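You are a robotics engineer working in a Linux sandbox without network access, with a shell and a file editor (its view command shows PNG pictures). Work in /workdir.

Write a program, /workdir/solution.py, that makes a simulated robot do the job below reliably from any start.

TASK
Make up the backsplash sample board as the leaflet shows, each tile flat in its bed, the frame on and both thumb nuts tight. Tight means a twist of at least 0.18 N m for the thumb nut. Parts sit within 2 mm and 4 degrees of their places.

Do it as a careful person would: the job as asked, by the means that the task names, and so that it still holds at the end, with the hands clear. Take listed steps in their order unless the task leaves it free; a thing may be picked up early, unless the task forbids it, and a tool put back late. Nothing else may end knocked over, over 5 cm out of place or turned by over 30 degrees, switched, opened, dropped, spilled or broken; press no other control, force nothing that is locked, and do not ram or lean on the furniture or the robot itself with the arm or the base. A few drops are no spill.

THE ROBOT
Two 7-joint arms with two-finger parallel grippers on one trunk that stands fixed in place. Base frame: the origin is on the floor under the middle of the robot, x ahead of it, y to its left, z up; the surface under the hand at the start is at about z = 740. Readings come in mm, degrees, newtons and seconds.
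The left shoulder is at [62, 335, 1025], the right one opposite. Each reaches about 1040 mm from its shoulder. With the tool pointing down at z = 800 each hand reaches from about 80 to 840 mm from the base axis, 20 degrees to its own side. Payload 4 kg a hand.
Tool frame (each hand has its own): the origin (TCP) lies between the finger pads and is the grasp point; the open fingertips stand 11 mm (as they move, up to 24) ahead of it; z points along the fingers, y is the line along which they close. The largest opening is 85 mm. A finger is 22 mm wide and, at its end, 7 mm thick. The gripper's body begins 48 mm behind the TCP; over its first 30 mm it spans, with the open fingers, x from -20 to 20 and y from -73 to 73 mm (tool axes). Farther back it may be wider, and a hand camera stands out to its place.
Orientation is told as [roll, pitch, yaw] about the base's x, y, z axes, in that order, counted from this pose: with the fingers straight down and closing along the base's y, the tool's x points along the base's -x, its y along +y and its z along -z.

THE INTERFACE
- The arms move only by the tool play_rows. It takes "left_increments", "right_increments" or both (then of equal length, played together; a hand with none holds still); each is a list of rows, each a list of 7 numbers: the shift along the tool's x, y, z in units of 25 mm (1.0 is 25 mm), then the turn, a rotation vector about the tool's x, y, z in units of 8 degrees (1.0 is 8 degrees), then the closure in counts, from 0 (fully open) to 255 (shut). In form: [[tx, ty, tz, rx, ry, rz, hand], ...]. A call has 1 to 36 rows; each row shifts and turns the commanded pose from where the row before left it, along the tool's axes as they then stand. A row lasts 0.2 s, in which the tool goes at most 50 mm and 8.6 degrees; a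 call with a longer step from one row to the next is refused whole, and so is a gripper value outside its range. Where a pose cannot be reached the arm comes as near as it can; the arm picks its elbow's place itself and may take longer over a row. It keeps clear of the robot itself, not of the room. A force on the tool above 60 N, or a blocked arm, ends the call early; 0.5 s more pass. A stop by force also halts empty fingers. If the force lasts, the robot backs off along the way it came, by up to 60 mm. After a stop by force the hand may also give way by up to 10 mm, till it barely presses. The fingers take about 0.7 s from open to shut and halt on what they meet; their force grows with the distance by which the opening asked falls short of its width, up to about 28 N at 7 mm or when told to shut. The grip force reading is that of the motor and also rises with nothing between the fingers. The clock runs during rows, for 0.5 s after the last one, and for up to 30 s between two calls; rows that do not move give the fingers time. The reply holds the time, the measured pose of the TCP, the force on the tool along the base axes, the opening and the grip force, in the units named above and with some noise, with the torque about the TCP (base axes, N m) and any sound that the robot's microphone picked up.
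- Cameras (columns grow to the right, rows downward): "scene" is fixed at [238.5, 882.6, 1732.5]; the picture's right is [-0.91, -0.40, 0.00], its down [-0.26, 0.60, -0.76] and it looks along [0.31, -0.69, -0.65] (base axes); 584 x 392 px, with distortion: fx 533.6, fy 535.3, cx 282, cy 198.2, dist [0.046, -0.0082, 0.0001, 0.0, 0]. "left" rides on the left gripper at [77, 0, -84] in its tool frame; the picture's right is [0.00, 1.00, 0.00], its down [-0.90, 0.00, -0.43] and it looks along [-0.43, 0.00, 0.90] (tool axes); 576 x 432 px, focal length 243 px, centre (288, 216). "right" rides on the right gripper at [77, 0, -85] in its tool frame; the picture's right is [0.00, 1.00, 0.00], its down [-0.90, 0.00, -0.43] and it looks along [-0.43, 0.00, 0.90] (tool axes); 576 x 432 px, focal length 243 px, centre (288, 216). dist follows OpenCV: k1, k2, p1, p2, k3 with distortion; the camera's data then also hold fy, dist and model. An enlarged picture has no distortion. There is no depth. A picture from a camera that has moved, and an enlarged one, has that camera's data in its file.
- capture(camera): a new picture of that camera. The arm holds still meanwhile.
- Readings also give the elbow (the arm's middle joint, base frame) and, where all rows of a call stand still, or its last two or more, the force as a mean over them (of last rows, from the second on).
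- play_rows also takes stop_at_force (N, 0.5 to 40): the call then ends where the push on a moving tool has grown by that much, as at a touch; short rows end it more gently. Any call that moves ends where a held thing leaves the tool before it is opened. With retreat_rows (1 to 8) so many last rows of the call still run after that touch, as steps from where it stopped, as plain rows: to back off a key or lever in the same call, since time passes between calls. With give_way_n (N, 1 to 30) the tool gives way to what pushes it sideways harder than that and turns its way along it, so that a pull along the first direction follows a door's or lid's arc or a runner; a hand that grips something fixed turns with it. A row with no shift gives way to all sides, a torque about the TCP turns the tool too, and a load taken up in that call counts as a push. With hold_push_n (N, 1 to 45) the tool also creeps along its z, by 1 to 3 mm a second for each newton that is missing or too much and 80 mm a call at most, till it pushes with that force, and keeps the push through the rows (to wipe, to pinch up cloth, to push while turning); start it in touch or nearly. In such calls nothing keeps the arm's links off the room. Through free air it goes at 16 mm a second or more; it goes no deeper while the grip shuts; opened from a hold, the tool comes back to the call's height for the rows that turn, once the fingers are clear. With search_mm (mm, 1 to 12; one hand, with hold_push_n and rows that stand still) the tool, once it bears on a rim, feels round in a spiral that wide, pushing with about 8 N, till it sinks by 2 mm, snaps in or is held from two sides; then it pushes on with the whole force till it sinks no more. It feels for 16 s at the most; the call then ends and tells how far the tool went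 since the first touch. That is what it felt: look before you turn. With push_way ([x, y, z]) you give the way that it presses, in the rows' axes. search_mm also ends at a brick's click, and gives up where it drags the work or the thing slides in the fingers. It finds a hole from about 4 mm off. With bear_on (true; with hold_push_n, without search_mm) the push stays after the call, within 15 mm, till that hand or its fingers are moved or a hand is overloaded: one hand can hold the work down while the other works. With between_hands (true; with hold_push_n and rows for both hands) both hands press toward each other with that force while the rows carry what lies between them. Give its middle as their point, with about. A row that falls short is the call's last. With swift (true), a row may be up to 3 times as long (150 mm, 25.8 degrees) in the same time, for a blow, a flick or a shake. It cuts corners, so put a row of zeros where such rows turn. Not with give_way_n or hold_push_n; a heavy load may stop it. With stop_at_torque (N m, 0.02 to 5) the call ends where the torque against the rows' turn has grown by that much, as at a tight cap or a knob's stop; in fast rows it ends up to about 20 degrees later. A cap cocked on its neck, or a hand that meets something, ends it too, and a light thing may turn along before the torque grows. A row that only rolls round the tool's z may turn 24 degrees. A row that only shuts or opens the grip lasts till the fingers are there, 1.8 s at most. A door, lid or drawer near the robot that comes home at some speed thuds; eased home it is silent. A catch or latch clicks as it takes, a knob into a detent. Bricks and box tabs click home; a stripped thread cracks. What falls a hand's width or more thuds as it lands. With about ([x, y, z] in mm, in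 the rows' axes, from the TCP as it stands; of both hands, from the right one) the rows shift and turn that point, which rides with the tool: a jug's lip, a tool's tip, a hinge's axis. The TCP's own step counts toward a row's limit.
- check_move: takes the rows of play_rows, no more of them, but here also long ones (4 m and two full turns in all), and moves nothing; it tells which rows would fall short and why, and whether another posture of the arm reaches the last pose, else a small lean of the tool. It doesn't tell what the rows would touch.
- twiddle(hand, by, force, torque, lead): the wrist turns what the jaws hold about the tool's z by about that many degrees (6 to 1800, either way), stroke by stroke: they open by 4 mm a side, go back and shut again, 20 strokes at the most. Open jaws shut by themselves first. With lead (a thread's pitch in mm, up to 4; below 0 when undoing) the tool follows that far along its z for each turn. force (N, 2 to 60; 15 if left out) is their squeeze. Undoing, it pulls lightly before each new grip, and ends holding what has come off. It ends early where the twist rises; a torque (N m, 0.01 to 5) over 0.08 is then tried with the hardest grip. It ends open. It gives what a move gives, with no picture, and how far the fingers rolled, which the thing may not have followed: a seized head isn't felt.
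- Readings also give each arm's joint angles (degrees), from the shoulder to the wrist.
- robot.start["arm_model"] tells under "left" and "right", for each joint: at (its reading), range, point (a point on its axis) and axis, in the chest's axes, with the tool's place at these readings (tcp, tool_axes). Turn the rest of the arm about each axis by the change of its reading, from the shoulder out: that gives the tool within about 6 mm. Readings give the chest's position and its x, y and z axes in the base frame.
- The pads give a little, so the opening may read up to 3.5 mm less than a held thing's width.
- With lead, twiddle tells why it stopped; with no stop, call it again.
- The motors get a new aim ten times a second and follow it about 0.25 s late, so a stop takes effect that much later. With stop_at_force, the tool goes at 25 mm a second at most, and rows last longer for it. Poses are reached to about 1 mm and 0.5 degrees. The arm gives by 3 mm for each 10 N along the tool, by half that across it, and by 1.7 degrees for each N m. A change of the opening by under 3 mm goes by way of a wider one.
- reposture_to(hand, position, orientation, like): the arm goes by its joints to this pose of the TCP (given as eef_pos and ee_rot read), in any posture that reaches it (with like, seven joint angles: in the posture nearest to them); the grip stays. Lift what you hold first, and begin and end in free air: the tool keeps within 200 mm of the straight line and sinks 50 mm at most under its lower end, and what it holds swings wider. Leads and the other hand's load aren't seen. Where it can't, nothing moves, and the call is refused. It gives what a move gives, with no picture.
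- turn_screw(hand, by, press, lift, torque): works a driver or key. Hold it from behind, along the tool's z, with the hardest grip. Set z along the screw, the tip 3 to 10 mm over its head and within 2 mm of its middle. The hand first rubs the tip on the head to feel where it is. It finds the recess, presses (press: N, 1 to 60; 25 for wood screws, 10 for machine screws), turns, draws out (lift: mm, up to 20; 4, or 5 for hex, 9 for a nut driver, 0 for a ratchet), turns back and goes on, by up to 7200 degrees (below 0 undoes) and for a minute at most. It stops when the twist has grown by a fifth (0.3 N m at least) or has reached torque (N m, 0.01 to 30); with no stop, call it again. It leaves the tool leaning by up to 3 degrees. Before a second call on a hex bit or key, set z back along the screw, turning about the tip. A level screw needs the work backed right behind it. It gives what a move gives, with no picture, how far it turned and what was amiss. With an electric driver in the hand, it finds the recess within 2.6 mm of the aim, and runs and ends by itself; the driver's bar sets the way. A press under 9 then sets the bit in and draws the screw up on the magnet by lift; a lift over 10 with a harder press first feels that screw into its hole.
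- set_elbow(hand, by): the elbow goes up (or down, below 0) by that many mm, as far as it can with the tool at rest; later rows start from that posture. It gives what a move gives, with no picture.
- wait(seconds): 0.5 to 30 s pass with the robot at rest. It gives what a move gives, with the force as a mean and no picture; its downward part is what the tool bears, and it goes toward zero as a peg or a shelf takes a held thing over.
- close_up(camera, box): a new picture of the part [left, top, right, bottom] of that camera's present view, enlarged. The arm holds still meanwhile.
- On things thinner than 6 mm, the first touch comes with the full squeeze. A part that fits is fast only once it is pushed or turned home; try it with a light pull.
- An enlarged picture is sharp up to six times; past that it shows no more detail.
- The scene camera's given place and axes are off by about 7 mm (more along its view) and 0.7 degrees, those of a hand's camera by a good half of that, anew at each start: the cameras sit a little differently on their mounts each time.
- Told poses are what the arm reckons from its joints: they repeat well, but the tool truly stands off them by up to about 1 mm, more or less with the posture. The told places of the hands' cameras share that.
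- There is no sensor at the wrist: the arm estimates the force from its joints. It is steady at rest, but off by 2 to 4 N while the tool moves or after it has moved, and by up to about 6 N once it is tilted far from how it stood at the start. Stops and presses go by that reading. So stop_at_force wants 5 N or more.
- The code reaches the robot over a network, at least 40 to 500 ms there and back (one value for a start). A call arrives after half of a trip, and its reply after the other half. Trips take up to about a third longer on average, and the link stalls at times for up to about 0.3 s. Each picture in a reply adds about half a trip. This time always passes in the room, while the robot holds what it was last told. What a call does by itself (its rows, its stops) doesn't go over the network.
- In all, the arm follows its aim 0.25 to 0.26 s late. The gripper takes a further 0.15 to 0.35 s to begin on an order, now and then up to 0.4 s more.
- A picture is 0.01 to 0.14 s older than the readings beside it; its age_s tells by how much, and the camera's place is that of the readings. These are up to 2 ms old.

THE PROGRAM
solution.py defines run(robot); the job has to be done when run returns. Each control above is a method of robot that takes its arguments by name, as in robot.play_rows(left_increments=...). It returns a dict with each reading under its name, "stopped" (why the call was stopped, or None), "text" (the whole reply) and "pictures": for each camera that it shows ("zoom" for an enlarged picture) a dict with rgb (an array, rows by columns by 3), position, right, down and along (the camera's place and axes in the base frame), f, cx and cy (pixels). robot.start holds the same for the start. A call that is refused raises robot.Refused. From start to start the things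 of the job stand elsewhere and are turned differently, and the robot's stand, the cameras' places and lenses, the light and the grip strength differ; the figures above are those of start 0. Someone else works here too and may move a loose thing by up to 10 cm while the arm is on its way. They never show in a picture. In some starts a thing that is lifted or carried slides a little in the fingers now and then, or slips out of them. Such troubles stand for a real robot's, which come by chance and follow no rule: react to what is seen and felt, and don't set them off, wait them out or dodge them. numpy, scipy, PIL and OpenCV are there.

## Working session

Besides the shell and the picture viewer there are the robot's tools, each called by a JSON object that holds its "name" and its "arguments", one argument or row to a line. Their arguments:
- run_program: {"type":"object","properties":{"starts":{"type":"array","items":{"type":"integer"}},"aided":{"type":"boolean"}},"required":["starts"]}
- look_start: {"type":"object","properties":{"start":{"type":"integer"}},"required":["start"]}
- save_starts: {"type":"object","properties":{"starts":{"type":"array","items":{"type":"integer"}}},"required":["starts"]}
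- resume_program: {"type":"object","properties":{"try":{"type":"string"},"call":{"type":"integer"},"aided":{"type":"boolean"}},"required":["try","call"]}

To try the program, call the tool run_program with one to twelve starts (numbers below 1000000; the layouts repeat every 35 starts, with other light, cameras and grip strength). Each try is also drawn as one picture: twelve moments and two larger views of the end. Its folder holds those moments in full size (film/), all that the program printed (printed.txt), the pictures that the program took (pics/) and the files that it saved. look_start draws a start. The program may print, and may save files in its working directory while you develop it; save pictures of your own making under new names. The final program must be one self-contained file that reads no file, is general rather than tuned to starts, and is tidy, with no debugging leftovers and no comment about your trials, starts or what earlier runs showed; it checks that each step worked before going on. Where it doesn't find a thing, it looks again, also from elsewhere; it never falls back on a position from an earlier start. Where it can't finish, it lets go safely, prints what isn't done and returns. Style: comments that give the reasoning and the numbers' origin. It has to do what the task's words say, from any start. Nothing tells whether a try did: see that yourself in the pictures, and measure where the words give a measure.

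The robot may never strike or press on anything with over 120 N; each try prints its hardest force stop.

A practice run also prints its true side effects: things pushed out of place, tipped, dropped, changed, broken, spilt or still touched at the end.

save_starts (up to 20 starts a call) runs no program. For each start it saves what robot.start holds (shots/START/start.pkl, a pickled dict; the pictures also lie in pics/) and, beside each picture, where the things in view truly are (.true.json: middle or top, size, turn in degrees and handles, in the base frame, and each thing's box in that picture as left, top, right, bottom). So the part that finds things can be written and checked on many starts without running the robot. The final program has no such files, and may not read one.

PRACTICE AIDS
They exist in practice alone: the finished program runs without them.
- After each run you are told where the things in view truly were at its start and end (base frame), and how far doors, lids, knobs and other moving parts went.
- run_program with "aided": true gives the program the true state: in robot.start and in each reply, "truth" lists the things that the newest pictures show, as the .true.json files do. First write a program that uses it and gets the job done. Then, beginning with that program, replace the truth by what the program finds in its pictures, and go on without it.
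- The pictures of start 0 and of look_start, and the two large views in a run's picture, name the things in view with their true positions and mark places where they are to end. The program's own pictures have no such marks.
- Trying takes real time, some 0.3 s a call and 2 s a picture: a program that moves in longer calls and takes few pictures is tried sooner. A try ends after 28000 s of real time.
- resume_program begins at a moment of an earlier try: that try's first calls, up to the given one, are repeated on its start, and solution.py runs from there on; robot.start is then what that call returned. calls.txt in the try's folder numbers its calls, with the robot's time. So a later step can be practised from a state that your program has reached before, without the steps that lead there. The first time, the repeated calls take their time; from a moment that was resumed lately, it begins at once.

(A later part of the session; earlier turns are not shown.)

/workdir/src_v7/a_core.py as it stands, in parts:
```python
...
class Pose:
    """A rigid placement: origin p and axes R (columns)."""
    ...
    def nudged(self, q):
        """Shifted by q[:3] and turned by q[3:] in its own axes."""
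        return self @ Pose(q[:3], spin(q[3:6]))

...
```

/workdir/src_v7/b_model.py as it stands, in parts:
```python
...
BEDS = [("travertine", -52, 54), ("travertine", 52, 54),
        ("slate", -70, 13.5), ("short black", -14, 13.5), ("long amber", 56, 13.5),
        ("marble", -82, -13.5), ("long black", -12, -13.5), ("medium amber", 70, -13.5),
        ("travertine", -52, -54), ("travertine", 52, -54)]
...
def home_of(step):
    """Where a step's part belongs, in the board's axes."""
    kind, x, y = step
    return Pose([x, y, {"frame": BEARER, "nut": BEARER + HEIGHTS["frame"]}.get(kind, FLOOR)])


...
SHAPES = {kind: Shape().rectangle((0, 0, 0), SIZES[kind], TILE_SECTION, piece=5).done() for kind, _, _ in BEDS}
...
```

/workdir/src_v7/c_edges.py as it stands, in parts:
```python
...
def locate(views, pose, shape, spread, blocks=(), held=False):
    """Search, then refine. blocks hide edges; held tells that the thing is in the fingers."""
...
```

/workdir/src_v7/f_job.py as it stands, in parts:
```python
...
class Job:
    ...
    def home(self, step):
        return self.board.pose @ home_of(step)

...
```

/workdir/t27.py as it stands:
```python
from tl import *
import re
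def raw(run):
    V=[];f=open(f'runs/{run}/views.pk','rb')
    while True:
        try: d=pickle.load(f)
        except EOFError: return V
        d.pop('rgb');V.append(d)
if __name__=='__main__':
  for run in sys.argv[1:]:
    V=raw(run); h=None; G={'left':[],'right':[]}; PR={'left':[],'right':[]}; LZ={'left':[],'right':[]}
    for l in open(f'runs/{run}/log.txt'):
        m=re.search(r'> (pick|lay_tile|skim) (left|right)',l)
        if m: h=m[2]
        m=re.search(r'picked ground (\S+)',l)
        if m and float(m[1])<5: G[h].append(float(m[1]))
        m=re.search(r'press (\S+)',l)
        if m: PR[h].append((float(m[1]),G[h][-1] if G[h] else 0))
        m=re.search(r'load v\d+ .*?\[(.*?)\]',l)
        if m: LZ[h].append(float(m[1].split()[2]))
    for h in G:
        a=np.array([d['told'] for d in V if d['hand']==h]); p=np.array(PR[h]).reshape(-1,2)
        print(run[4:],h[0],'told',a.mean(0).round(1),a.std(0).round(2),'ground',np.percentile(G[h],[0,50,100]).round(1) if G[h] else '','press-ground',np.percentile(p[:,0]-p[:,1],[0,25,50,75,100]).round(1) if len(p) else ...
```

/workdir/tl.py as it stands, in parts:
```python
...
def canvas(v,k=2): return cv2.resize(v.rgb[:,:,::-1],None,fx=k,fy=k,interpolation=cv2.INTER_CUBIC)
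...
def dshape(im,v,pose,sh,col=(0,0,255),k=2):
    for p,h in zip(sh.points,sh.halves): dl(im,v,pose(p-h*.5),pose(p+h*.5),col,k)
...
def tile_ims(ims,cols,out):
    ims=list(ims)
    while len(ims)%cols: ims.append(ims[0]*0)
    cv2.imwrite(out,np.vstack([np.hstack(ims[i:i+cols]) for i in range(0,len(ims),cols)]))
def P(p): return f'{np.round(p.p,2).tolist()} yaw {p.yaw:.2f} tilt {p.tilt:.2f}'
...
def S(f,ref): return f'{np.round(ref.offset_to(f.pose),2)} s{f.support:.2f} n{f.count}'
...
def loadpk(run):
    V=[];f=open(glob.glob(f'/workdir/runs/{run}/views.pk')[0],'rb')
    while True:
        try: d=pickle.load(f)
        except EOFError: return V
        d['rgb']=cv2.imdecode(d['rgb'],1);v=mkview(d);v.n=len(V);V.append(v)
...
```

```bash
cd /workdir; awk '/put_frame/{f=1} f' runs/023_start35/log.txt | cut -c1-260 | head -90
```

```text
[521 822s] > put_frame left [frame,0,0]
[524 831s]  load v93 frame [ 3.15  1.03 -4.73  3.39  0.98  1.08]
[526 833s]  fit board  [v94] 8 [ 0.07  4.98 -0.08 -0.93  0.11  2.39] s0.52 n76
[528 834s]  fit board  [v95] 8 [-7.79 -1.37  0.06 -1.16  0.23  0.08] s0.60 n79
[530 835s]  fit board  [v96] 8 [-4.47  0.1   0.02 -1.06  0.29  0.02] s0.58 n78
[531 837s]  settled [-0.12  0.12  0.09 -0.02 -0.22  0.06]
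[534 848s]  feel True 4.4
[536 851s]  > check_frame [frame,0,0]
[540 860s]   fit board  [v97] 8 [-0.89 -0.36 -0.    0.05  0.01 -0.22] s0.51 n70
[540 860s]   fit frame  [v97] 4 [ 1.74  1.54 -3.6   0.41 -0.01 -0.67] s0.86 n148
[540 860s]   fit frame  [v97] 4 [ 0.87  1.15 -1.61  0.41 -0.01 -0.89] s0.87 n149
[540 860s]  > pick left nut@[596, 326, 736]/0 [0.0, 0.0, 0.0] y0.0 t0.0
[543 866s]   fit nut  [v98] 10 [ 0.15  0.46 -1.1   0.04 -0.02 -0.  ] s1.00 n36
[543 866s]   fit upturned  [v98] 10 [ 0.44  0.36  2.83 -0.07 -0.23 -0.  ] s0.42 n22
[543 866s]   lean [v98] nut@[596, 326, 736]/0 [587.0, 327.1, 730.3] y0.0 t15.4 s0.50 n26
[550 874s] picked ground -0.35 o 24.9 held [ 0.    0.   28.15] j [-0.1, 48.8, -0.3, 86.7, 0.3, 44.5, -0.3]
[550 874s] > put_nut left [nut,-122.00,0]
[553 880s]  load v99 nut [-0.83 -0.1  -1.25 -0.21  0.07  0.  ]
[555 881s]  fit board  [v100] 8 [ 1.13  1.76 -0.76  0.61  0.29 -0.71] s0.87 n50
[556 883s]  settled [ 0.13 -0.11 -0.38 -0.21 -0.17  0.2 ]
[557 887s]  feel False 0.3
[557 887s]  > screw left
[558 951s]   ! twiddle [635.7, 31.4, 800.2] 38.0  fingers rolled: 940.0 | strokes: 6
[559 1011s]   ! twiddle [633.8, 31.1, 797.9] 37.7  fingers rolled: 730.0 | strokes: 5
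[560 1070s]   ! twiddle [631.2, 32.2, 796.4] 37.7  fingers rolled: 720.0 | strokes: 5
[561 1143s]   ! twiddle [631.4, 35.5, 796.0] 37.7  fingers rolled: 900.0 | strokes: 6
[562 1202s]   ! twiddle [630.9, 36.5, 795.1] 37.7  fingers rolled: 710.0 | strokes: 5
[563 1275s]   ! twiddle [633.9, 35.8, 796.3] 37.7  fingers rolled: 900.0 | strokes: 6
[564 1277s]  > check_nut [nut,-122.00,0]
[569 1285s]   fit board  [v101] 8 [ 6.09 -1.58 -0.56  0.63  0.   -0.32] s0.95 n80
[569 1285s]   fit nut  [v102] 1 [-0.34  0.57 -4.99  0.02  4.6   0.01] s0.31 n11
[569 1285s]   TROUBLE the nut is not on the stud
[569 1285s] > let_go
[571 1289s]  > survey
[576 1295s]   seek nut@[636, 31, 773]/-85 -> [629.9, 36.7, 778.1] y-0.0 t0.0 []
[589 1321s] found board@[646, -98, 740]/-86 nut@[630, 37, 778]/-0 nut@[896, 340, 736]/0
[589 1321s]  > pick left nut@[630, 37, 778]/-0 [0.0, 0.0, 0.0] y0.0 t0.0
[594 1335s]   fit nut  [v111] 10 [-9.66 -8.63 -2.14 -0.01 -0.09 -0.  ] s0.22 n8
[594 1335s]   lean [v111] nut@[630, 37, 778]/-0 [629.1, 37.0, 772.0] y0.0 t0.2 s1.00 n36
[594 1335s]   fit upturned  [v111] 10 [-5.61 -1.4  -1.05  0.1  -0.06 -0.  ] s0.29 n15
[594 1335s]   lean [v111] nut@[630, 37, 778]/-0 [629.3, 36.9, 775.6] y0.0 t1.0 s0.44 n23
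[600 1343s] picked ground -0.35 o 26.1 held [ 0.   -0.   28.38] j [24.3, 58.6, -6.7, 57.3, 6.1, 64.5, -30.7]
[600 1343s] > put_nut left [nut,-122.00,0]
[603 1346s]  load v112 nut [ 0.31 -0.16  0.47 -0.69 -0.73 -0.  ]
[605 1347s]  fit board  [v113] 8 [-1.09 -1.22 -0.72  0.51  0.32 -0.07] s0.95 n60
[608 1351s]  settled [ 0.21 -0.23  0.13  0.11 -0.17  0.15]
[609 1354s]  feel False 0.5
[609 1354s]  > screw left
[610 1418s]   ! twiddle [635.4, 23.9, 799.9] 38.9  fingers rolled: 910.0 | strokes: 6
[611 1490s]   ! twiddle [636.0, 25.6, 798.5] 39.1  fingers rolled: 890.0 | strokes: 6
[612 1550s]   ! twiddle [635.5, 25.9, 798.7] 38.3  fingers rolled: 720.0 | strokes: 5
[613 1623s]   ! twiddle [634.1, 25.1, 797.2] 38.0  fingers rolled: 900.0 | strokes: 6
[614 1682s]   ! twiddle [635.4, 23.7, 796.4] 37.7  fingers rolled: 720.0 | strokes: 5
[615 1754s]   ! twiddle [635.2, 25.5, 796.2] 37.7  fingers rolled: 900.0 | strokes: 6
[616 1757s]  > check_nut [nut,-122.00,0]
[621 1767s]   fit board  [v114] 8 [-1.59 -0.4  -0.71  0.66  0.06 -0.13] s0.95 n92
[621 1767s]   fit nut  [v115] 1 [ 0.05 -1.69 -4.32  0.11 -0.12 -0.  ] s1.00 n36
[623 1771s]   > screw left
[624 1835s]    ! twiddle [634.5, 27.7, 799.5] 38.9  fingers rolled: 930.0 | strokes: 6
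[625 1895s]    ! twiddle [636.3, 27.3, 798.1] 39.7  fingers rolled: 710.0 | strokes: 5
[626 1955s]    ! twiddle [636.2, 28.2, 796.3] 39.1  fingers rolled: 720.0 | strokes: 5
[627 2028s]    ! twiddle [637.4, 30.6, 795.2] 38.9  fingers rolled: 900.0 | strokes: 6
[628 2088s]    ! twiddle [635.6, 30.3, 795.8] 37.7  fingers rolled: 720.0 | strokes: 5
[629 2147s]    ! twiddle [635.8, 33.3, 794.9] 37.7  fingers rolled: 720.0 | strokes: 5
[635 2158s]   fit board  [v116] 8 [ 2.3   0.86 -0.85  0.56  0.02  1.52] s0.92 n77
[635 2158s]   fit nut  [v117] 1 [-0.36  0.81 -1.76 -2.13 -1.26  0.  ] s0.25 n9
[635 2158s]   TROUBLE the nut is not on the stud
[635 2158s] > let_go
[637 2161s]  > survey
[642 2167s]   seek nut@[635, 24, 773]/-86 -> [635.2, 33.0, 778.8] y0.0 t0.0 []
[654 2193s] found board@[646, -100, 740]/-84 nut@[635, 33, 779]/0 nut@[898, 340, 736]/0
[654 2193s]  > pick left nut@[635, 33, 779]/0 [0.0, 0.0, 0.0] y0.0 t0.0
[659 2207s]   fit nut  [v126] 10 [-9.76 -1.87  2.82  0.01  0.06 -0.  ] s0.31 n11
[659 2207s]   lean [v126] nut@[635, 33, 779]/0 [634.2, 33.2, 772.1] y-0.0 t0.2 s1.00 n36
[659 2207s]   fit upturned  [v126] 10 [-3.19 10.   -0.94 -0.01 -0.03  0.  ] s0.17 n9
[659 2207s]   lean [v126] nut@[635, 33, 779]/0 [634.3, 33.2, 775.6] y-0.0 t0.4 s0.46 n24
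[664 2214s] picked ground -0.35 o 26.1 held [-0.   -0.   26.73] j [24.2, 59.7, -7.6, 55.2, 7.3, 65.6, -31.0]
[664 2214s] > put_nut left [nut,-122.00,0]
[667 2218s]  load v127 nut [ 0.75 -0.09  0.44 -0.46 -0.8   0.  ]
[669 2219s]  fit board  [v128] 8 [-1.92 -0.92 -0.98  0.61  0.12  0.07] s0.88 n49
[673 2223s]  settled [ 0.24  0.03 -0.38  0.24  0.2   0.04]
[674 2227s]  feel False -0.2
[674 2227s]  > screw left
[675 2292s]   ! twiddle [632.3, 23.7, 797.2] 39.1  fingers rolled: 950.0 | strokes: 6
[676 2365s]   ! twiddle [633.4, 25.8, 797.5] 38.0  fingers rolled: 890.0 | strokes: 6
[677 2438s]   ! twiddle [635.4, 25.9, 796.9] 37.7  fingers rolled: 900.0 | strokes: 6
[678 2510s]   ! twiddle [634.9, 27.8, 796.6] 37.7  fingers rolled: 900.0 | strokes: 6
[679 2570s]   ! twiddle [635.4, 28.3, 797.4] 37.7  fingers rolled: 720.0 | strokes: 5
[680 2642s]   ! twiddle [637.0, 31.1, 796.7] 37.7  fingers rolled: 900.0 | strokes: 6
[681 2644s]  > check_nut [nut,-122.00,0]
```

```bash
cd /workdir; for d in runs/023_*; do echo $d $(stat -c '%y' $d/log.txt | cut -c12-19) $(stat -c '%y' $d/film.png | cut -c12-19) $(ls -tr $d/pics | head -1 | xargs -I{} stat -c '%y' $d/pics/{} | cut -c12-19) $(ls -t $d/pics | head -1 | xargs -I{} stat -c '%y' $d/pics/{} | cut -c12-19) $(tail -1 $d/log.txt); done; for d in runs/022_*; do echo $d $(stat -c '%y' $d/log.txt | cut -c12-19) $(tail -1 $d/log.txt); done; cat sv.py; awk '/pick .*frame/{f=1} f' runs/023_start35/log.txt | cut -c1-260 | head -5; df -h /workdir | tail -1
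```

```text
runs/023_start33 21:43:02 00:00:00 00:00:00 00:00:00 [1685 3284s] END cpu 357
runs/023_start35 01:01:37 00:00:00 00:00:00 00:00:00 [1625 9044s] END cpu 177
runs/023_start36 21:05:25 00:00:00 00:00:00 00:00:00 [592 1315s] END cpu 31
runs/023_start37 21:10:39 00:00:00 00:00:00 00:00:00 [669 1602s] END cpu 37
runs/023_start38 21:09:00 00:00:00 00:00:00 00:00:00 [672 1502s] END cpu 38
runs/023_start39 21:07:45 00:00:00 00:00:00 00:00:00 [667 1434s] END cpu 53
runs/023_start40 21:11:27 00:00:00 00:00:00 00:00:00 [718 1575s] END cpu 64
runs/023_start41 21:09:09 00:00:00 00:00:00 00:00:00 [691 1542s] END cpu 61
runs/023_start42 21:07:12 00:00:00 00:00:00 00:00:00 [603 1343s] END cpu 32
runs/023_start43 21:11:59 00:00:00 00:00:00 00:00:00 [723 1745s] END cpu 44
runs/023_start63 21:05:47 00:00:00 00:00:00 00:00:00 [597 1268s] END cpu 32
runs/023_start67 21:11:20 00:00:00 00:00:00 00:00:00 [708 1538s] END cpu 39
runs/022_start13 20:02:48 [687 1504s] END cpu 54
runs/022_start14 20:00:34 [648 1419s] END cpu 28
runs/022_start16 19:59:49 [581 1338s] END cpu 25
runs/022_start17 20:01:33 [658 1473s] END cpu 25
runs/022_start18 20:01:11 [694 1466s] END cpu 50
runs/022_start23 20:01:15 [637 1444s] END cpu 51
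runs/022_start24 20:00:19 [592 1359s] END cpu 26
runs/022_start25 20:01:57 [671 1439s] END cpu 47
runs/022_start28 20:01:47 [659 1431s] END cpu 47
runs/022_start29 20:00:32 [632 1383s] END cpu 26
runs/022_start30 20:05:19 [649 1667s] END cpu 33
runs/022_start32 20:11:16 [807 1848s] END cpu 79
from tl import *
V=loadpk(sys.argv[1]);idx=[int(a) for a in sys.argv[2:]];sheet(V,idx,cols=3 if len(idx)>4 else 2)
[511 804s]  > pick left frame@[674, 198, 741]/0 [0.0, 85.0, 0.0] y0.0 t0.0 180.00
[517 815s]   fit frame  [v92] 10 [ 0.19 -0.3  -1.38  0.16 -0.26  0.14] s0.94 n125
[521 822s] picked ground -0.14 o 20.0 held [ 0.   85.   25.74] j [1.5, 57.8, -6.0, 66.2, 5.9, 56.2, -8.3]
[521 822s] > put_frame left [frame,0,0]
[524 831s]  load v93 frame [ 3.15  1.03 -4.73  3.39  0.98  1.08]
/dev/vda        252G  6.7G   75G   9% /
```

```bash
cd /workdir; sed -n 30,60p tl.py; python3 sv.py 023_start35 92 93 94 95 96 97; cp pics/s.png pics/s35.png; python3 sv.py 023_start33 58 59 60 61 62 63; cp pics/s.png pics/s33.png
```

```text
def resid(v,pose,sh,bl=(),held=False,reach=.6,key=None):
    p=Profiles(v,pose,sh,reach,bl,held);o,w=p.peaks(reach);o=o/p.scale;out={}
    for k in np.flatnonzero(w>.3):
        i=p.index[k];out.setdefault(key(sh.points[i],sh.outs[i],p.crease[k]),[]).append(o[k])
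    return {k:(len(x),round(float(np.median(x)),2)) for k,x in sorted(out.items())}
def load11(s):
    M=pickle.load(open('mounts11.pkl','rb'));V=load(f'011_start{s}')
    for v in V: v.camera=v.tool@Pose(*M[s,v.d['hand']])
    return V
def loadpk(run):
    V=[];f=open(glob.glob(f'/workdir/runs/{run}/views.pk')[0],'rb')
    while True:
        try: d=pickle.load(f)
        except EOFError: return V
        d['rgb']=cv2.imdecode(d['rgb'],1);v=mkview(d);v.n=len(V);V.append(v)
def sheet(V,idx,out='pics/s.png',cols=3,k=1):
    ims=[]
    for i in idx:
        im=cv2.resize(canvas(V[i],k),(576*k,432*k));cv2.putText(im,f'v{i} {V[i].tag}',(4,16),0,.5,(0,255,255));ims.append(im)
    tile_ims(ims,cols,out)
```

View /workdir/pics/s35.png

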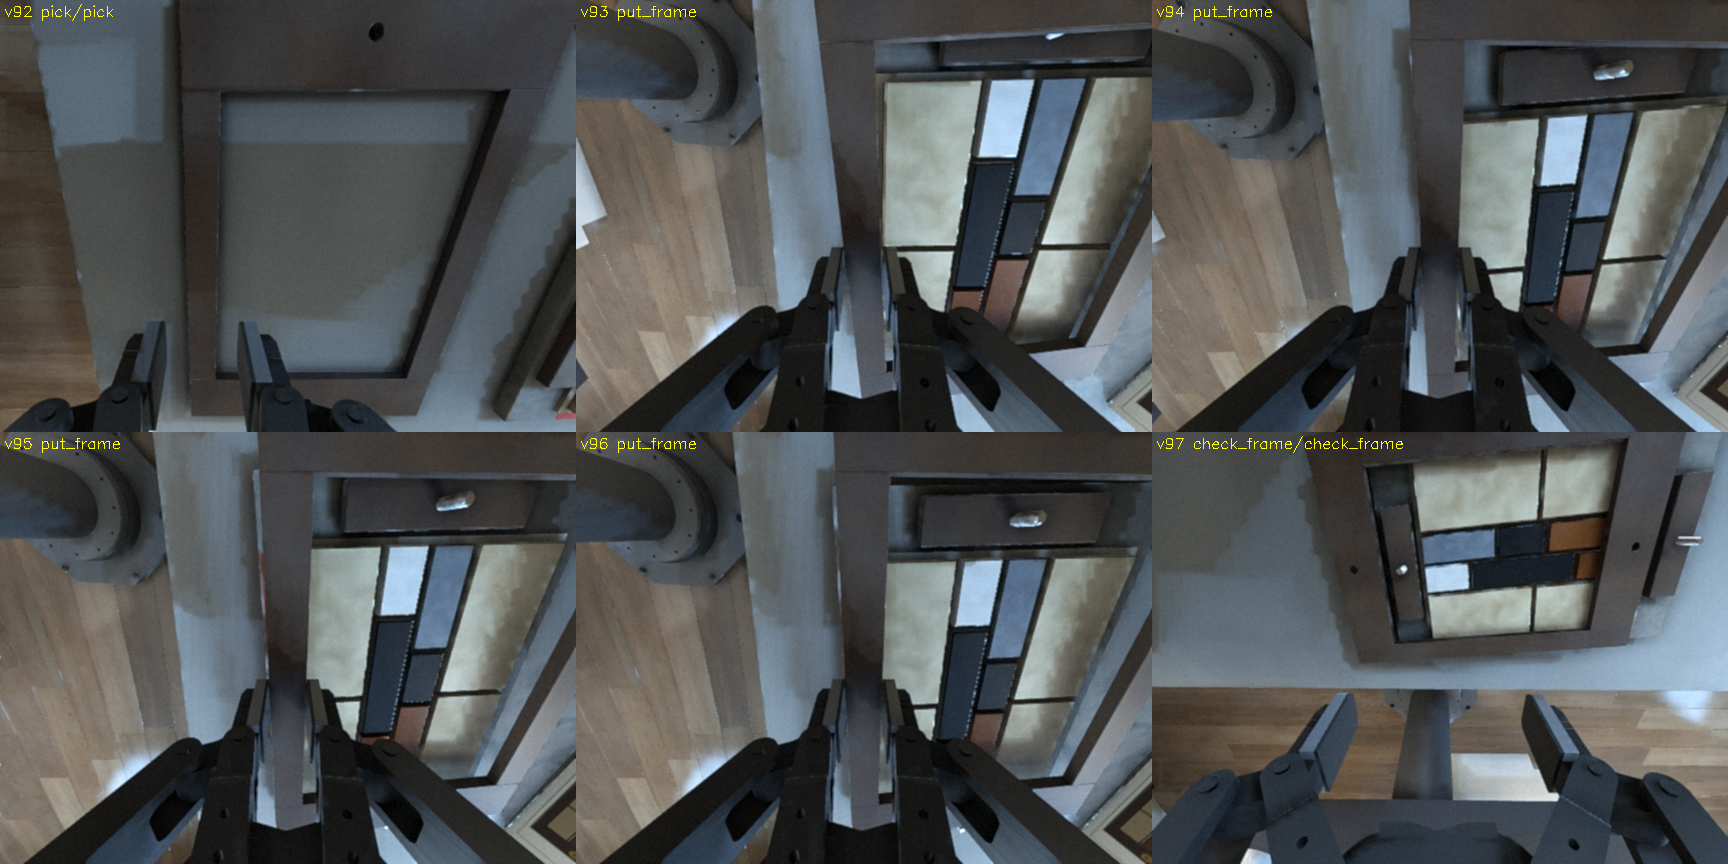

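View /workdir/pics/s33.png

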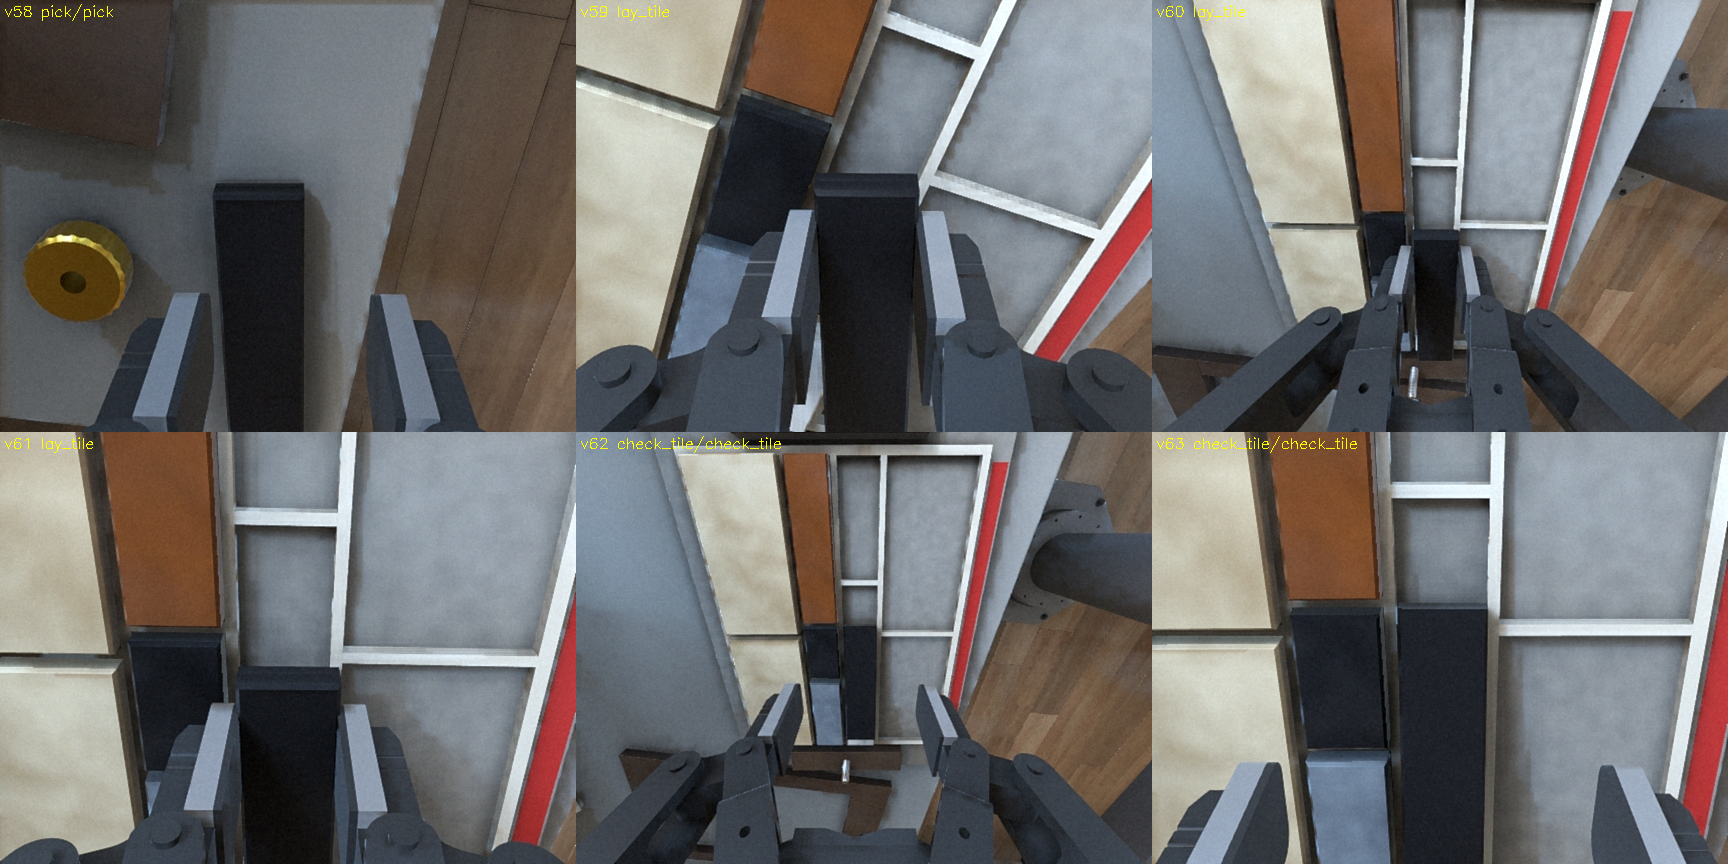

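```bash
cd /workdir; awk '/pick .*long black@\[512/{f=1} f' runs/023_start33/log.txt | grep -v "fit board" | grep -E "TROUBLE|seek|> pick|> slide|> check_tile|picked|> lay|rub|press" | cut -c1-200 | sed -n 1,110p | awk '!/press/ || NR>25' | head -80; echo; grep -B14 "pick left frame" runs/023_start35/log.txt | cut -c1-200; grep "found board" runs/023_start35/log.txt | cut -c1-60 | head -5;  cat t29.py
```

```text
[352 609s]  > pick left long black@[512, 440, 740]/98 [0.0, 0.0, 0.0] y0.0 t0.0
[363 632s] picked ground -0.27 o 22.8 held [ 0.    0.   25.67] j [-28.2, 46.1, -22.1, 100.1, 25.8, 38.9, 73.7]
[363 632s] > lay_tile left [long black,-12,-13.50]
[380 654s]  > check_tile [long black,-12,-13.50]
[403 691s]   > rub left [591.8, 65.0, 757.4] y-83.6 t5.5 [591.6, 64.7, 753.3] y-83.4 t0.0 2.55
[425 734s]   > rub left [592.1, 65.4, 756.7] y-83.7 t7.3 [591.4, 64.8, 753.6] y-83.4 t0.0 3.05
[450 778s]   > rub left [591.9, 64.9, 757.6] y-83.3 t4.3 [591.5, 64.7, 753.3] y-83.4 t0.0 3.55
[475 824s]   > rub left [591.2, 65.0, 757.9] y-83.9 t8.3 [591.5, 64.6, 753.4] y-83.4 t0.0 4.05
[476 830s]   TROUBLE the long black does not go down in its bed
[485 840s]   seek long black@[591, 65, 758]/-84 -> [587.8, 96.9, 758.7] y96.7 t17.0 []
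[497 872s]  > check_tile [long black,-12,-13.50]
[518 917s]   press 7.97
[518 917s]   > rub right [586.5, 96.8, 760.6] y97.9 t9.0 [590.6, 65.1, 753.1] y-82.9 t0.0 2.55
[527 936s]   press 0.17
[531 944s]   press 3.17
[542 965s]   press 0.27
[546 972s]   press 3.37
[549 977s]   press 1.67
[549 977s]   > rub right [591.7, 64.8, 758.9] y-82.9 t5.2 [590.8, 65.0, 753.4] y-82.8 t0.0 3.05
[557 994s]   press 0.47
[561 1001s]   press 3.47
[571 1021s]   press 0.47
[575 1028s]   press 3.17
[578 1034s]   press 1.87
[578 1034s]   > rub right [591.2, 64.8, 759.8] y-83.3 t5.1 [590.6, 64.9, 753.6] y-82.8 t0.0 3.55
[586 1050s]   press 0.27
[590 1057s]   press 3.37
[601 1078s]   press 0.37
[606 1087s]   press 3.17
[609 1093s]   press 1.77
[609 1093s]   > rub right [591.0, 65.0, 758.2] y-83.4 t7.6 [590.7, 64.7, 753.4] y-82.8 t0.0 4.05
[610 1099s]   TROUBLE the long black does not go down in its bed
[621 1119s]   seek long black@[591, 65, 758]/-83 -> [591.5, 68.0, 761.5] y96.2 t4.6 []
[634 1151s]  > check_tile [long black,-12,-13.50]
[640 1168s]   press 0.37
[644 1175s]   press 3.27
[656 1197s]   press 0.27
[660 1203s]   press 3.37
[663 1209s]   press 1.77
[663 1209s]   > rub right [591.0, 65.1, 757.7] y96.6 t7.4 [590.5, 64.9, 753.1] y-82.8 t0.0 2.55
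[671 1224s]   press 0.17
[675 1231s]   press 3.27
[688 1254s]   press 0.27
[692 1261s]   press 3.37
[695 1266s]   press 1.97
[695 1266s]   > rub right [590.8, 65.4, 757.4] y96.4 t8.9 [590.5, 64.9, 753.5] y-82.8 t0.0 3.05
[703 1282s]   press 0.17
[707 1289s]   press 3.27
[720 1312s]   press 0.17
[724 1318s]   press 3.37
[727 1324s]   press 1.77
[727 1324s]   > rub right [591.5, 63.8, 762.2] y-83.0 t2.5 [590.6, 64.8, 753.3] y-82.8 t0.0 3.55
[735 1339s]   press 0.27
[739 1346s]   press 3.47
[749 1367s]   press 0.27
[753 1374s]   press 3.47
[756 1380s]   press 1.87
[756 1380s]   > rub right [590.9, 65.2, 759.1] y-83.4 t6.1 [590.4, 65.1, 753.4] y-82.8 t0.0 4.05
[757 1386s]   TROUBLE the long black does not go down in its bed
[768 1405s]   seek long black@[591, 65, 759]/-83 -> [589.6, 69.5, 752.5] y96.5 t10.1 []
[780 1436s]  > pick left long black@[590, 70, 753]/97 [0.0, 0.0, 0.0] y0.0 t0.0
[789 1460s]   TROUBLE the fingers did not come down beside the long black
[797 1472s]   seek long black@[591, 69, 756]/96 -> [591.7, 69.6, 755.9] y97.2 t3.5 []
[809 1505s] > slide left long black@[592, 70, 756]/97 [-10.0, -10.0, 0.0]
[822 1534s] > slide right long black@[588, 64, 740]/97 [20.0, -170.0, 0.0]
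[839 1566s]  TROUBLE the long black is not where it was seen
[846 1577s]   seek long black@[608, -106, 740]/97 -> [596.5, 13.6, 754.0] y100.1 t1.5 []
[858 1609s]  > pick left long black@[597, 14, 754]/100 [0.0, 0.0, 0.0] y0.0 t0.0
[866 1629s]   TROUBLE the long black is not in the fingers
[874 1641s]   seek long black@[597, 13, 757]/100 -> [597.3, 15.2, 759.9] y99.7 t2.4 []
[888 1674s]  > pick left long black@[597, 15, 760]/100 [0.0, 0.0, 0.0] y0.0 t0.0
[897 1698s]   TROUBLE the fingers did not come down beside the long black
[905 1706s]   seek long black@[597, 13, 755]/100 -> [597.0, 12.9, 752.6] y99.9 t5.5 []
[918 1739s] > slide right long black@[597, 13, 753]/100 [-10.0, -10.0, 0.0]
[928 1763s]  > pick left long black@[591, 12, 754]/100 [0.0, 0.0, 0.0] y0.0 t0.0
[939 1784s]   TROUBLE the fingers did not come down beside the long black
[947 1796s]   seek long black@[597, 13, 754]/100 -> [597.7, 14.3, 763.6] y99.9 t3.3 []
[960 1829s] > slide right long black@[598, 14, 764]/100 [-10.0, 10.0, 0.0]
[968 1849s]  TROUBLE the fingers did not meet the long black
[979 1868s]   seek long black@[604, 15, 776]/99 -> [597.0, 12.5, 751.8] y99.7 t5.0 []

[466 734s]  fit travertine  [v84] 10 [ 2.38  1.13 -2.51 -0.09  0.02 -1.71] s0.89 n51
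[469 740s]  feel True 9.6
[473 751s]  fit travertine  [v85] 10 [ 0.72 -1.32 -2.52 -0.08  0.02 -3.96] s0.77 n43
[473 751s]  > pick right travertine@[747, -432, 740]/42 [0.0, 0.0, 0.0] y0.0 t0.0
[478 758s]   fit travertine  [v86] 10 [-0.59  0.25 -0.9  -0.16 -0.27 -0.01] s0.93 n86
[485 769s] picked ground -0.1 o 49.9 held [ 0.   0.  22.3] j [-10.5, 70.4, -6.5, 37.5, 6.2, 72.5, 49.0]
[485 769s] > lay_tile right [travertine,52,-54]
[488 775s]  load v87 travertine [-0.05 -0.09 -0.85 -0.19 -0.23 -0.27]
[491 777s]  fit board  [v88,v89] 8 [ 0.21  0.8  -1.57  0.    0.21  0.18] s0.62 n115
[498 785s]  settled [-0.06 -0.14  0.43  0.    0.03 -0.22]
[500 788s]  > check_tile [travertine,52,-54]
[504 789s]   fit board  [v90,v91] 6 [-0.22  0.62 -0.42 -0.34  0.23 -0.17] s0.74 n183
[506 795s]   press -0.2
[509 801s]   press -0.3
[511 804s]  > pick left frame@[674, 198, 741]/0 [0.0, 85.0, 0.0] y0.0 t0.0 180.00
[38 86s] found board@[641, -102, 740]/-87 frame@[674, 198, 7
[142 244s] found board@[640, -102, 740]/-87 frame@[674, 198,
[176 314s] found board@[640, -102, 740]/-87 slate@[706, -481
[589 1321s] found board@[646, -98, 740]/-86 nut@[630, 37, 77
[654 2193s] found board@[646, -100, 740]/-84 nut@[635, 33, 7
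from t27 import *
# report every loose thing that moved between consecutive views, by truth
for run in sys.argv[1:]:
    V=raw(run); seen={}; print('==',run)
    prev=None
    for i,d in enumerate(V[:40]):
        T=d['truth'] or []
        for t in T:
            key=(t['name'],t['size'][0]); c=np.array(t['centre'])
            old=seen.setdefault(key,[])
            if not any(np.linalg.norm(c-o)<4 for o in old):
                if i>4 and c[2]<750: print(i,d['call'],d['tag'],key,c,t['yaw'])
                old.append(c)
```

```bash
cd /workdir; python3 - <<'EOF'
from tl import *
V=loadpk('023_start35')
for v in V[88:98]: print(v.n,v.tag,P(Pose(*v.d['board'])),'tool',P(v.tool))
EOF
sed -n 515,537p runs/023_start35/calls.txt | cut -c1-260; grep -h "load v.* frame" runs/02[0-3]_*/log.txt | cut -c1-110 | tail -48
```

```text
88 lay_tile [640.54, -102.77, 738.97] yaw -86.87 tilt 0.00 tool [590.3, -157.5, 792.3] yaw 93.10 tilt 0.29
89 lay_tile [640.54, -102.77, 738.97] yaw -86.87 tilt 0.00 tool [590.3, -157.5, 792.3] yaw 93.09 tilt 0.29
90 check_tile/check_tile [640.86, -102.93, 738.23] yaw -86.79 tilt 0.00 tool [590.9, -156.9, 832.3] yaw 93.07 tilt 0.26
91 check_tile/check_tile [640.86, -102.93, 738.23] yaw -86.79 tilt 0.00 tool [590.9, -156.9, 832.3] yaw 93.07 tilt 0.26
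92 pick/pick [641.44, -102.71, 739.26] yaw -86.86 tilt 0.00 tool [673.7, 282.7, 851.2] yaw -0.19 tilt 0.18
93 put_frame [641.44, -102.71, 739.26] yaw -86.86 tilt 0.00 tool [557.4, -130.6, 818.74] yaw 94.45 tilt 1.08
94 put_frame [641.44, -102.71, 739.26] yaw -86.86 tilt 0.00 tool [555.6, -109.5, 816.14] yaw 92.04 tilt 3.49
95 put_frame [646.81, -102.53, 739.62] yaw -84.47 tilt 0.00 tool [561.6, -113.7, 816.94] yaw 94.49 tilt 3.53
96 put_frame [645.2, -94.96, 739.75] yaw -84.39 tilt 0.00 tool [560.5, -105.9, 817.64] yaw 94.49 tilt 3.54
97 check_frame/check_frame [645.32, -90.58, 739.72] yaw -84.37 tilt 0.00 tool [587.4, -47.0, 910.34] yaw 0.05 tilt 0.12
515 814.2 s play_rows
516 815.0 s play_rows
517 815.1 s close_up
518 817.2 s play_rows
519 820.2 s play_rows
520 821.0 s play_rows
521 822.4 s play_rows
522 824.2 s play_rows
523 830.9 s play_rows
524 831.0 s capture
525 833.0 s play_rows
526 833.1 s capture
527 834.2 s play_rows
528 834.3 s capture
529 835.3 s play_rows
530 835.4 s capture
531 837.2 s play_rows
532 843.8 s play_rows
533 846.3 s play_rows
534 847.6 s play_rows
535 849.3 s play_rows
536 851.1 s play_rows
537 852.1 s play_rows
[471 756s]  load v89 frame [ 0.42  0.51 -0.82 -0.33 -0.1  -0.52] s0.89 n43
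[638 1332s]  load v111 frame [-1.51  0.06 -2.79 -0.61 -0.63 -0.4 ] s1.00 n47
[624 1157s]  load v109 frame [-1.21  0.02 -0.47 -0.3   0.   -0.08] s0.92 n54
[561 985s]  load v91 frame [-1.37 -0.12 -0.82 -0.03  0.02 -0.73] s0.95 n52
[570 944s]  load v98 frame [ 0.13  0.71 -2.33 -0.73  0.42  0.02] s1.00 n49
[525 882s]  load v93 frame [-1.11 -0.07 -2.01 -0.56  0.91 -0.22] s0.94 n34
[569 957s]  load v94 frame [-0.48 -0.13 -1.74 -1.01 -0.1  -0.31] s0.89 n46
[586 1008s]  load v104 frame [-0.56 -0.3  -2.05 -0.21 -0.24 -0.26] s1.00 n50
[590 959s]  load v105 frame [-0.8  -0.02 -2.58 -0.89  0.52 -0.09] s0.98 n50
[675 1140s]  load v124 frame [-1.03 -0.19 -1.61 -0.59 -0.11  0.19] s0.93 n50
[590 1099s]  load v103 frame [-0.04 -0.26 -1.07 -0.21 -0.38 -0.34] s1.00 n49
[587 982s]  load v110 frame [-0.62  0.09 -2.19 -0.4  -0.01 -0.58] s0.95 n44
[543 882s]  load v86 frame [ 0.    0.02 -2.1  -0.73  0.    0.08] s0.98 n50
[469 790s]  load v82 frame [ 0.09 -1.15 -1.68  0.29  0.43 -0.11] s0.97 n45
[579 996s]  load v90 frame [ 1.19 -0.03 -1.37 -0.05 -0.23  0.1 ] s1.00 n54
[581 929s]  load v102 frame [-2.24 -0.12 -2.46 -1.27 -0.03 -0.46] s1.00 n44
[565 965s]  load v106 frame [-2.09  0.32 -0.67 -0.65 -0.02 -0.28] s0.93 n50
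[505 836s]  load v86 frame [-1.27 -0.43 -1.37 -0.31  0.04 -0.41] s1.00 n48
[577 936s]  load v101 frame [ 0.29  0.11 -1.09 -0.62 -0.1   0.02] s0.97 n41
[534 864s]  load v98 frame [ 1.48  0.17 -0.55  0.19 -0.24 -0.25] s0.98 n47
[554 911s]  load v89 frame [ 0.13  0.06 -0.86  0.04  0.24 -0.14] s0.95 n37
[560 1135s]  load v95 frame [ 0.33  0.83 -1.38 -0.89  0.22  0.14] s1.00 n43
[729 1366s]  load v129 frame [-1.75  0.19 -2.23 -1.12  0.22 -0.45] s0.95 n42
[524 831s]  load v93 frame [ 3.15  1.03 -4.73  3.39  0.98  1.08]
[495 802s]  load v87 frame [ 0.39  0.31 -1.82 -0.6  -0.23 -0.03]
[505 915s]  load v85 frame [-0.93  0.18 -0.29 -0.56  0.05 -0.15]
[577 984s]  load v93 frame [ 0.45 -0.13 -1.49 -0.07  0.37  0.05]
[525 837s]  load v98 frame [ -0.74   0.46 -10.57   3.85  -0.17  -0.74]
[578 966s]  load v107 frame [-0.78 -0.56 -2.96 -0.37  0.03 -0.32]
[570 965s]  load v105 frame [-0.28  0.44 -8.46  2.25 -0.   -0.1 ]
[522 855s]  load v86 frame [-0.52 -0.25 -2.53 -0.77  0.32 -0.22]
[646 1249s]  load v104 frame [-0.61 -0.21 -2.88 -0.87  0.26 -0.35]
[487 736s]  load v85 frame [ 0.8   0.34 -0.36  0.65 -0.39  0.03]
[631 1063s]  load v97 frame [-0.43 -0.31 -1.52  0.19  0.06 -0.01]
```

```bash
cd /workdir; awk '/^\[518 917s\]/{f=1} f' runs/023_start33/log.txt | head -32 | cut -c1-200
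```

```text
[518 917s]   press 7.97
[518 917s]   > rub right [586.5, 96.8, 760.6] y97.9 t9.0 [590.6, 65.1, 753.1] y-82.9 t0.0 2.55
[525 930s]   fit board  [v90,v91] 6 [ 0.11 -0.03 -0.38 -0.29 -0.08  0.04] s0.74 n243
[527 936s]   press 0.17
[531 944s]   press 3.17
[532 945s]   fit long black  [v91] 6 [-2.66  0.14  0.53 -0.77  1.96 -0.11] s1.00 n75
[532 945s]   fit long black  [v91] 6 [-0.45 -0.47 -3.71  1.02  6.9  -0.46] s0.84 n45
[532 945s]   > skim right long black [590.7, 65.0, 753.4] y-82.8 t0.0 96.60
[534 949s]    feel False -0.6
[540 959s]   fit board  [v92,v93] 6 [ 0.12  0.04 -0.43 -0.28 -0.09 -0.01] s0.73 n233
[542 965s]   press 0.27
[546 972s]   press 3.37
[547 972s]   fit long black  [v93] 6 [ 0.33  0.9   3.48  4.47  2.57 -0.18] s0.82 n45
[547 972s]   fit long black  [v93] 6 [-0.62 -0.44 -3.57  3.   10.25 -0.67] s0.81 n40
[549 977s]   press 1.67
[549 977s]   > rub right [591.7, 64.8, 758.9] y-82.9 t5.2 [590.8, 65.0, 753.4] y-82.8 t0.0 3.05
[555 988s]   fit board  [v94,v95] 6 [ 0.16  0.21 -0.27 -0.38 -0.13 -0.01] s0.77 n250
[557 994s]   press 0.47
[561 1001s]   press 3.47
[562 1002s]   fit long black  [v95] 6 [ 0.36  0.09  4.27  0.67  4.42 -0.11] s0.86 n56
[562 1002s]   fit long black  [v95] 6 [ 0.05 -0.48  0.96 -3.96  1.82 -0.09] s0.86 n58
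[562 1002s]   > skim right long black [591.1, 65.0, 753.5] y-82.9 t0.0 96.60
[564 1006s]    feel False -0.6
[569 1015s]   fit board  [v96,v97] 6 [ 0.1  -0.52 -0.17 -0.3   0.   -0.01] s0.74 n249
[571 1021s]   press 0.47
[575 1028s]   press 3.17
[576 1029s]   fit long black  [v97] 6 [ 0.19  0.62  4.28  0.62  5.01 -0.44] s0.75 n45
[576 1029s]   fit long black  [v97] 6 [-0.1  -0.38  1.01 -3.76  2.41 -0.46] s0.77 n46
[578 1034s]   press 1.87
[578 1034s]   > rub right [591.2, 64.8, 759.8] y-83.3 t5.1 [590.6, 64.9, 753.6] y-82.8 t0.0 3.55
[584 1044s]   fit board  [v98,v99] 6 [-0.07  0.17 -0.25 -0.37 -0.1  -0.02] s0.78 n255
[586 1050s]   press 0.27
```

```bash
cd /workdir; cat > t32.py <<'EOF'
from tl import *
V=loadpk('023_start33'); st=BEDS[6]; ims=[]
for i in (63,91,93,95,97,99):
    v=V[i]; B=Pose(*V[i+1].d['board']); home=B@home_of(st)
    fs=[locate([v],home.nudged([x,0,2,0,0,0]),SHAPES[st[0]],(6,6,5,12,7,7)) for x in (0,-3,-8)]
    for f in fs: print(i,S(f,home))
    im=canvas(v,1); dshape(im,v,fs[0].pose,SHAPES[st[0]],k=1); ims.append(im)
tile_ims(ims,3,'pics/s.png')
EOF
python3 t32.py
```

```text
63 [-0.9   0.05  2.15  1.09  6.47 -0.09] s0.89 n46
63 [-0.8   0.32  2.59  3.12  6.48 -0.19] s0.89 n55
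63 [-1.14  0.87  0.68  8.27  6.27 -0.47] s0.98 n44
91 [-2.66  0.14  2.53 -0.77  1.96 -0.11] s1.00 n75
91 [-2.66  0.13  2.53 -0.83  1.97 -0.11] s1.00 n74
91 [-2.67  0.12  2.52 -0.9   1.97 -0.11] s1.00 n74
93 [ 0.33  0.9   5.48  4.47  2.57 -0.18] s0.82 n45
93 [ 0.22  0.49  5.23  0.88  3.37 -0.33] s0.84 n42
93 [-2.16  0.32  3.85 -0.07  0.56 -0.18] s0.98 n68
95 [ 0.36  0.09  6.27  0.67  4.42 -0.11] s0.86 n56
95 [ 0.37  0.05  6.26  0.41  4.39 -0.1 ] s0.86 n57
95 [-1.84 -0.05  5.08  0.39  1.44  0.08] s0.93 n61
97 [ 0.19  0.62  6.28  0.62  5.01 -0.44] s0.75 n45
97 [ 0.19  0.7   6.34  1.05  4.95 -0.48] s0.77 n46
97 [-4.63  0.39  3.91 -0.3  -1.39 -0.14] s0.98 n60
99 [ 0.26  0.41  6.72  0.83  4.85 -0.61] s0.80 n65
99 [ 0.24  0.43  6.69  1.02  4.9  -0.63] s0.80 n64
99 [-4.51  0.05  2.23  0.59  1.99 -0.35] s0.80 n68
```

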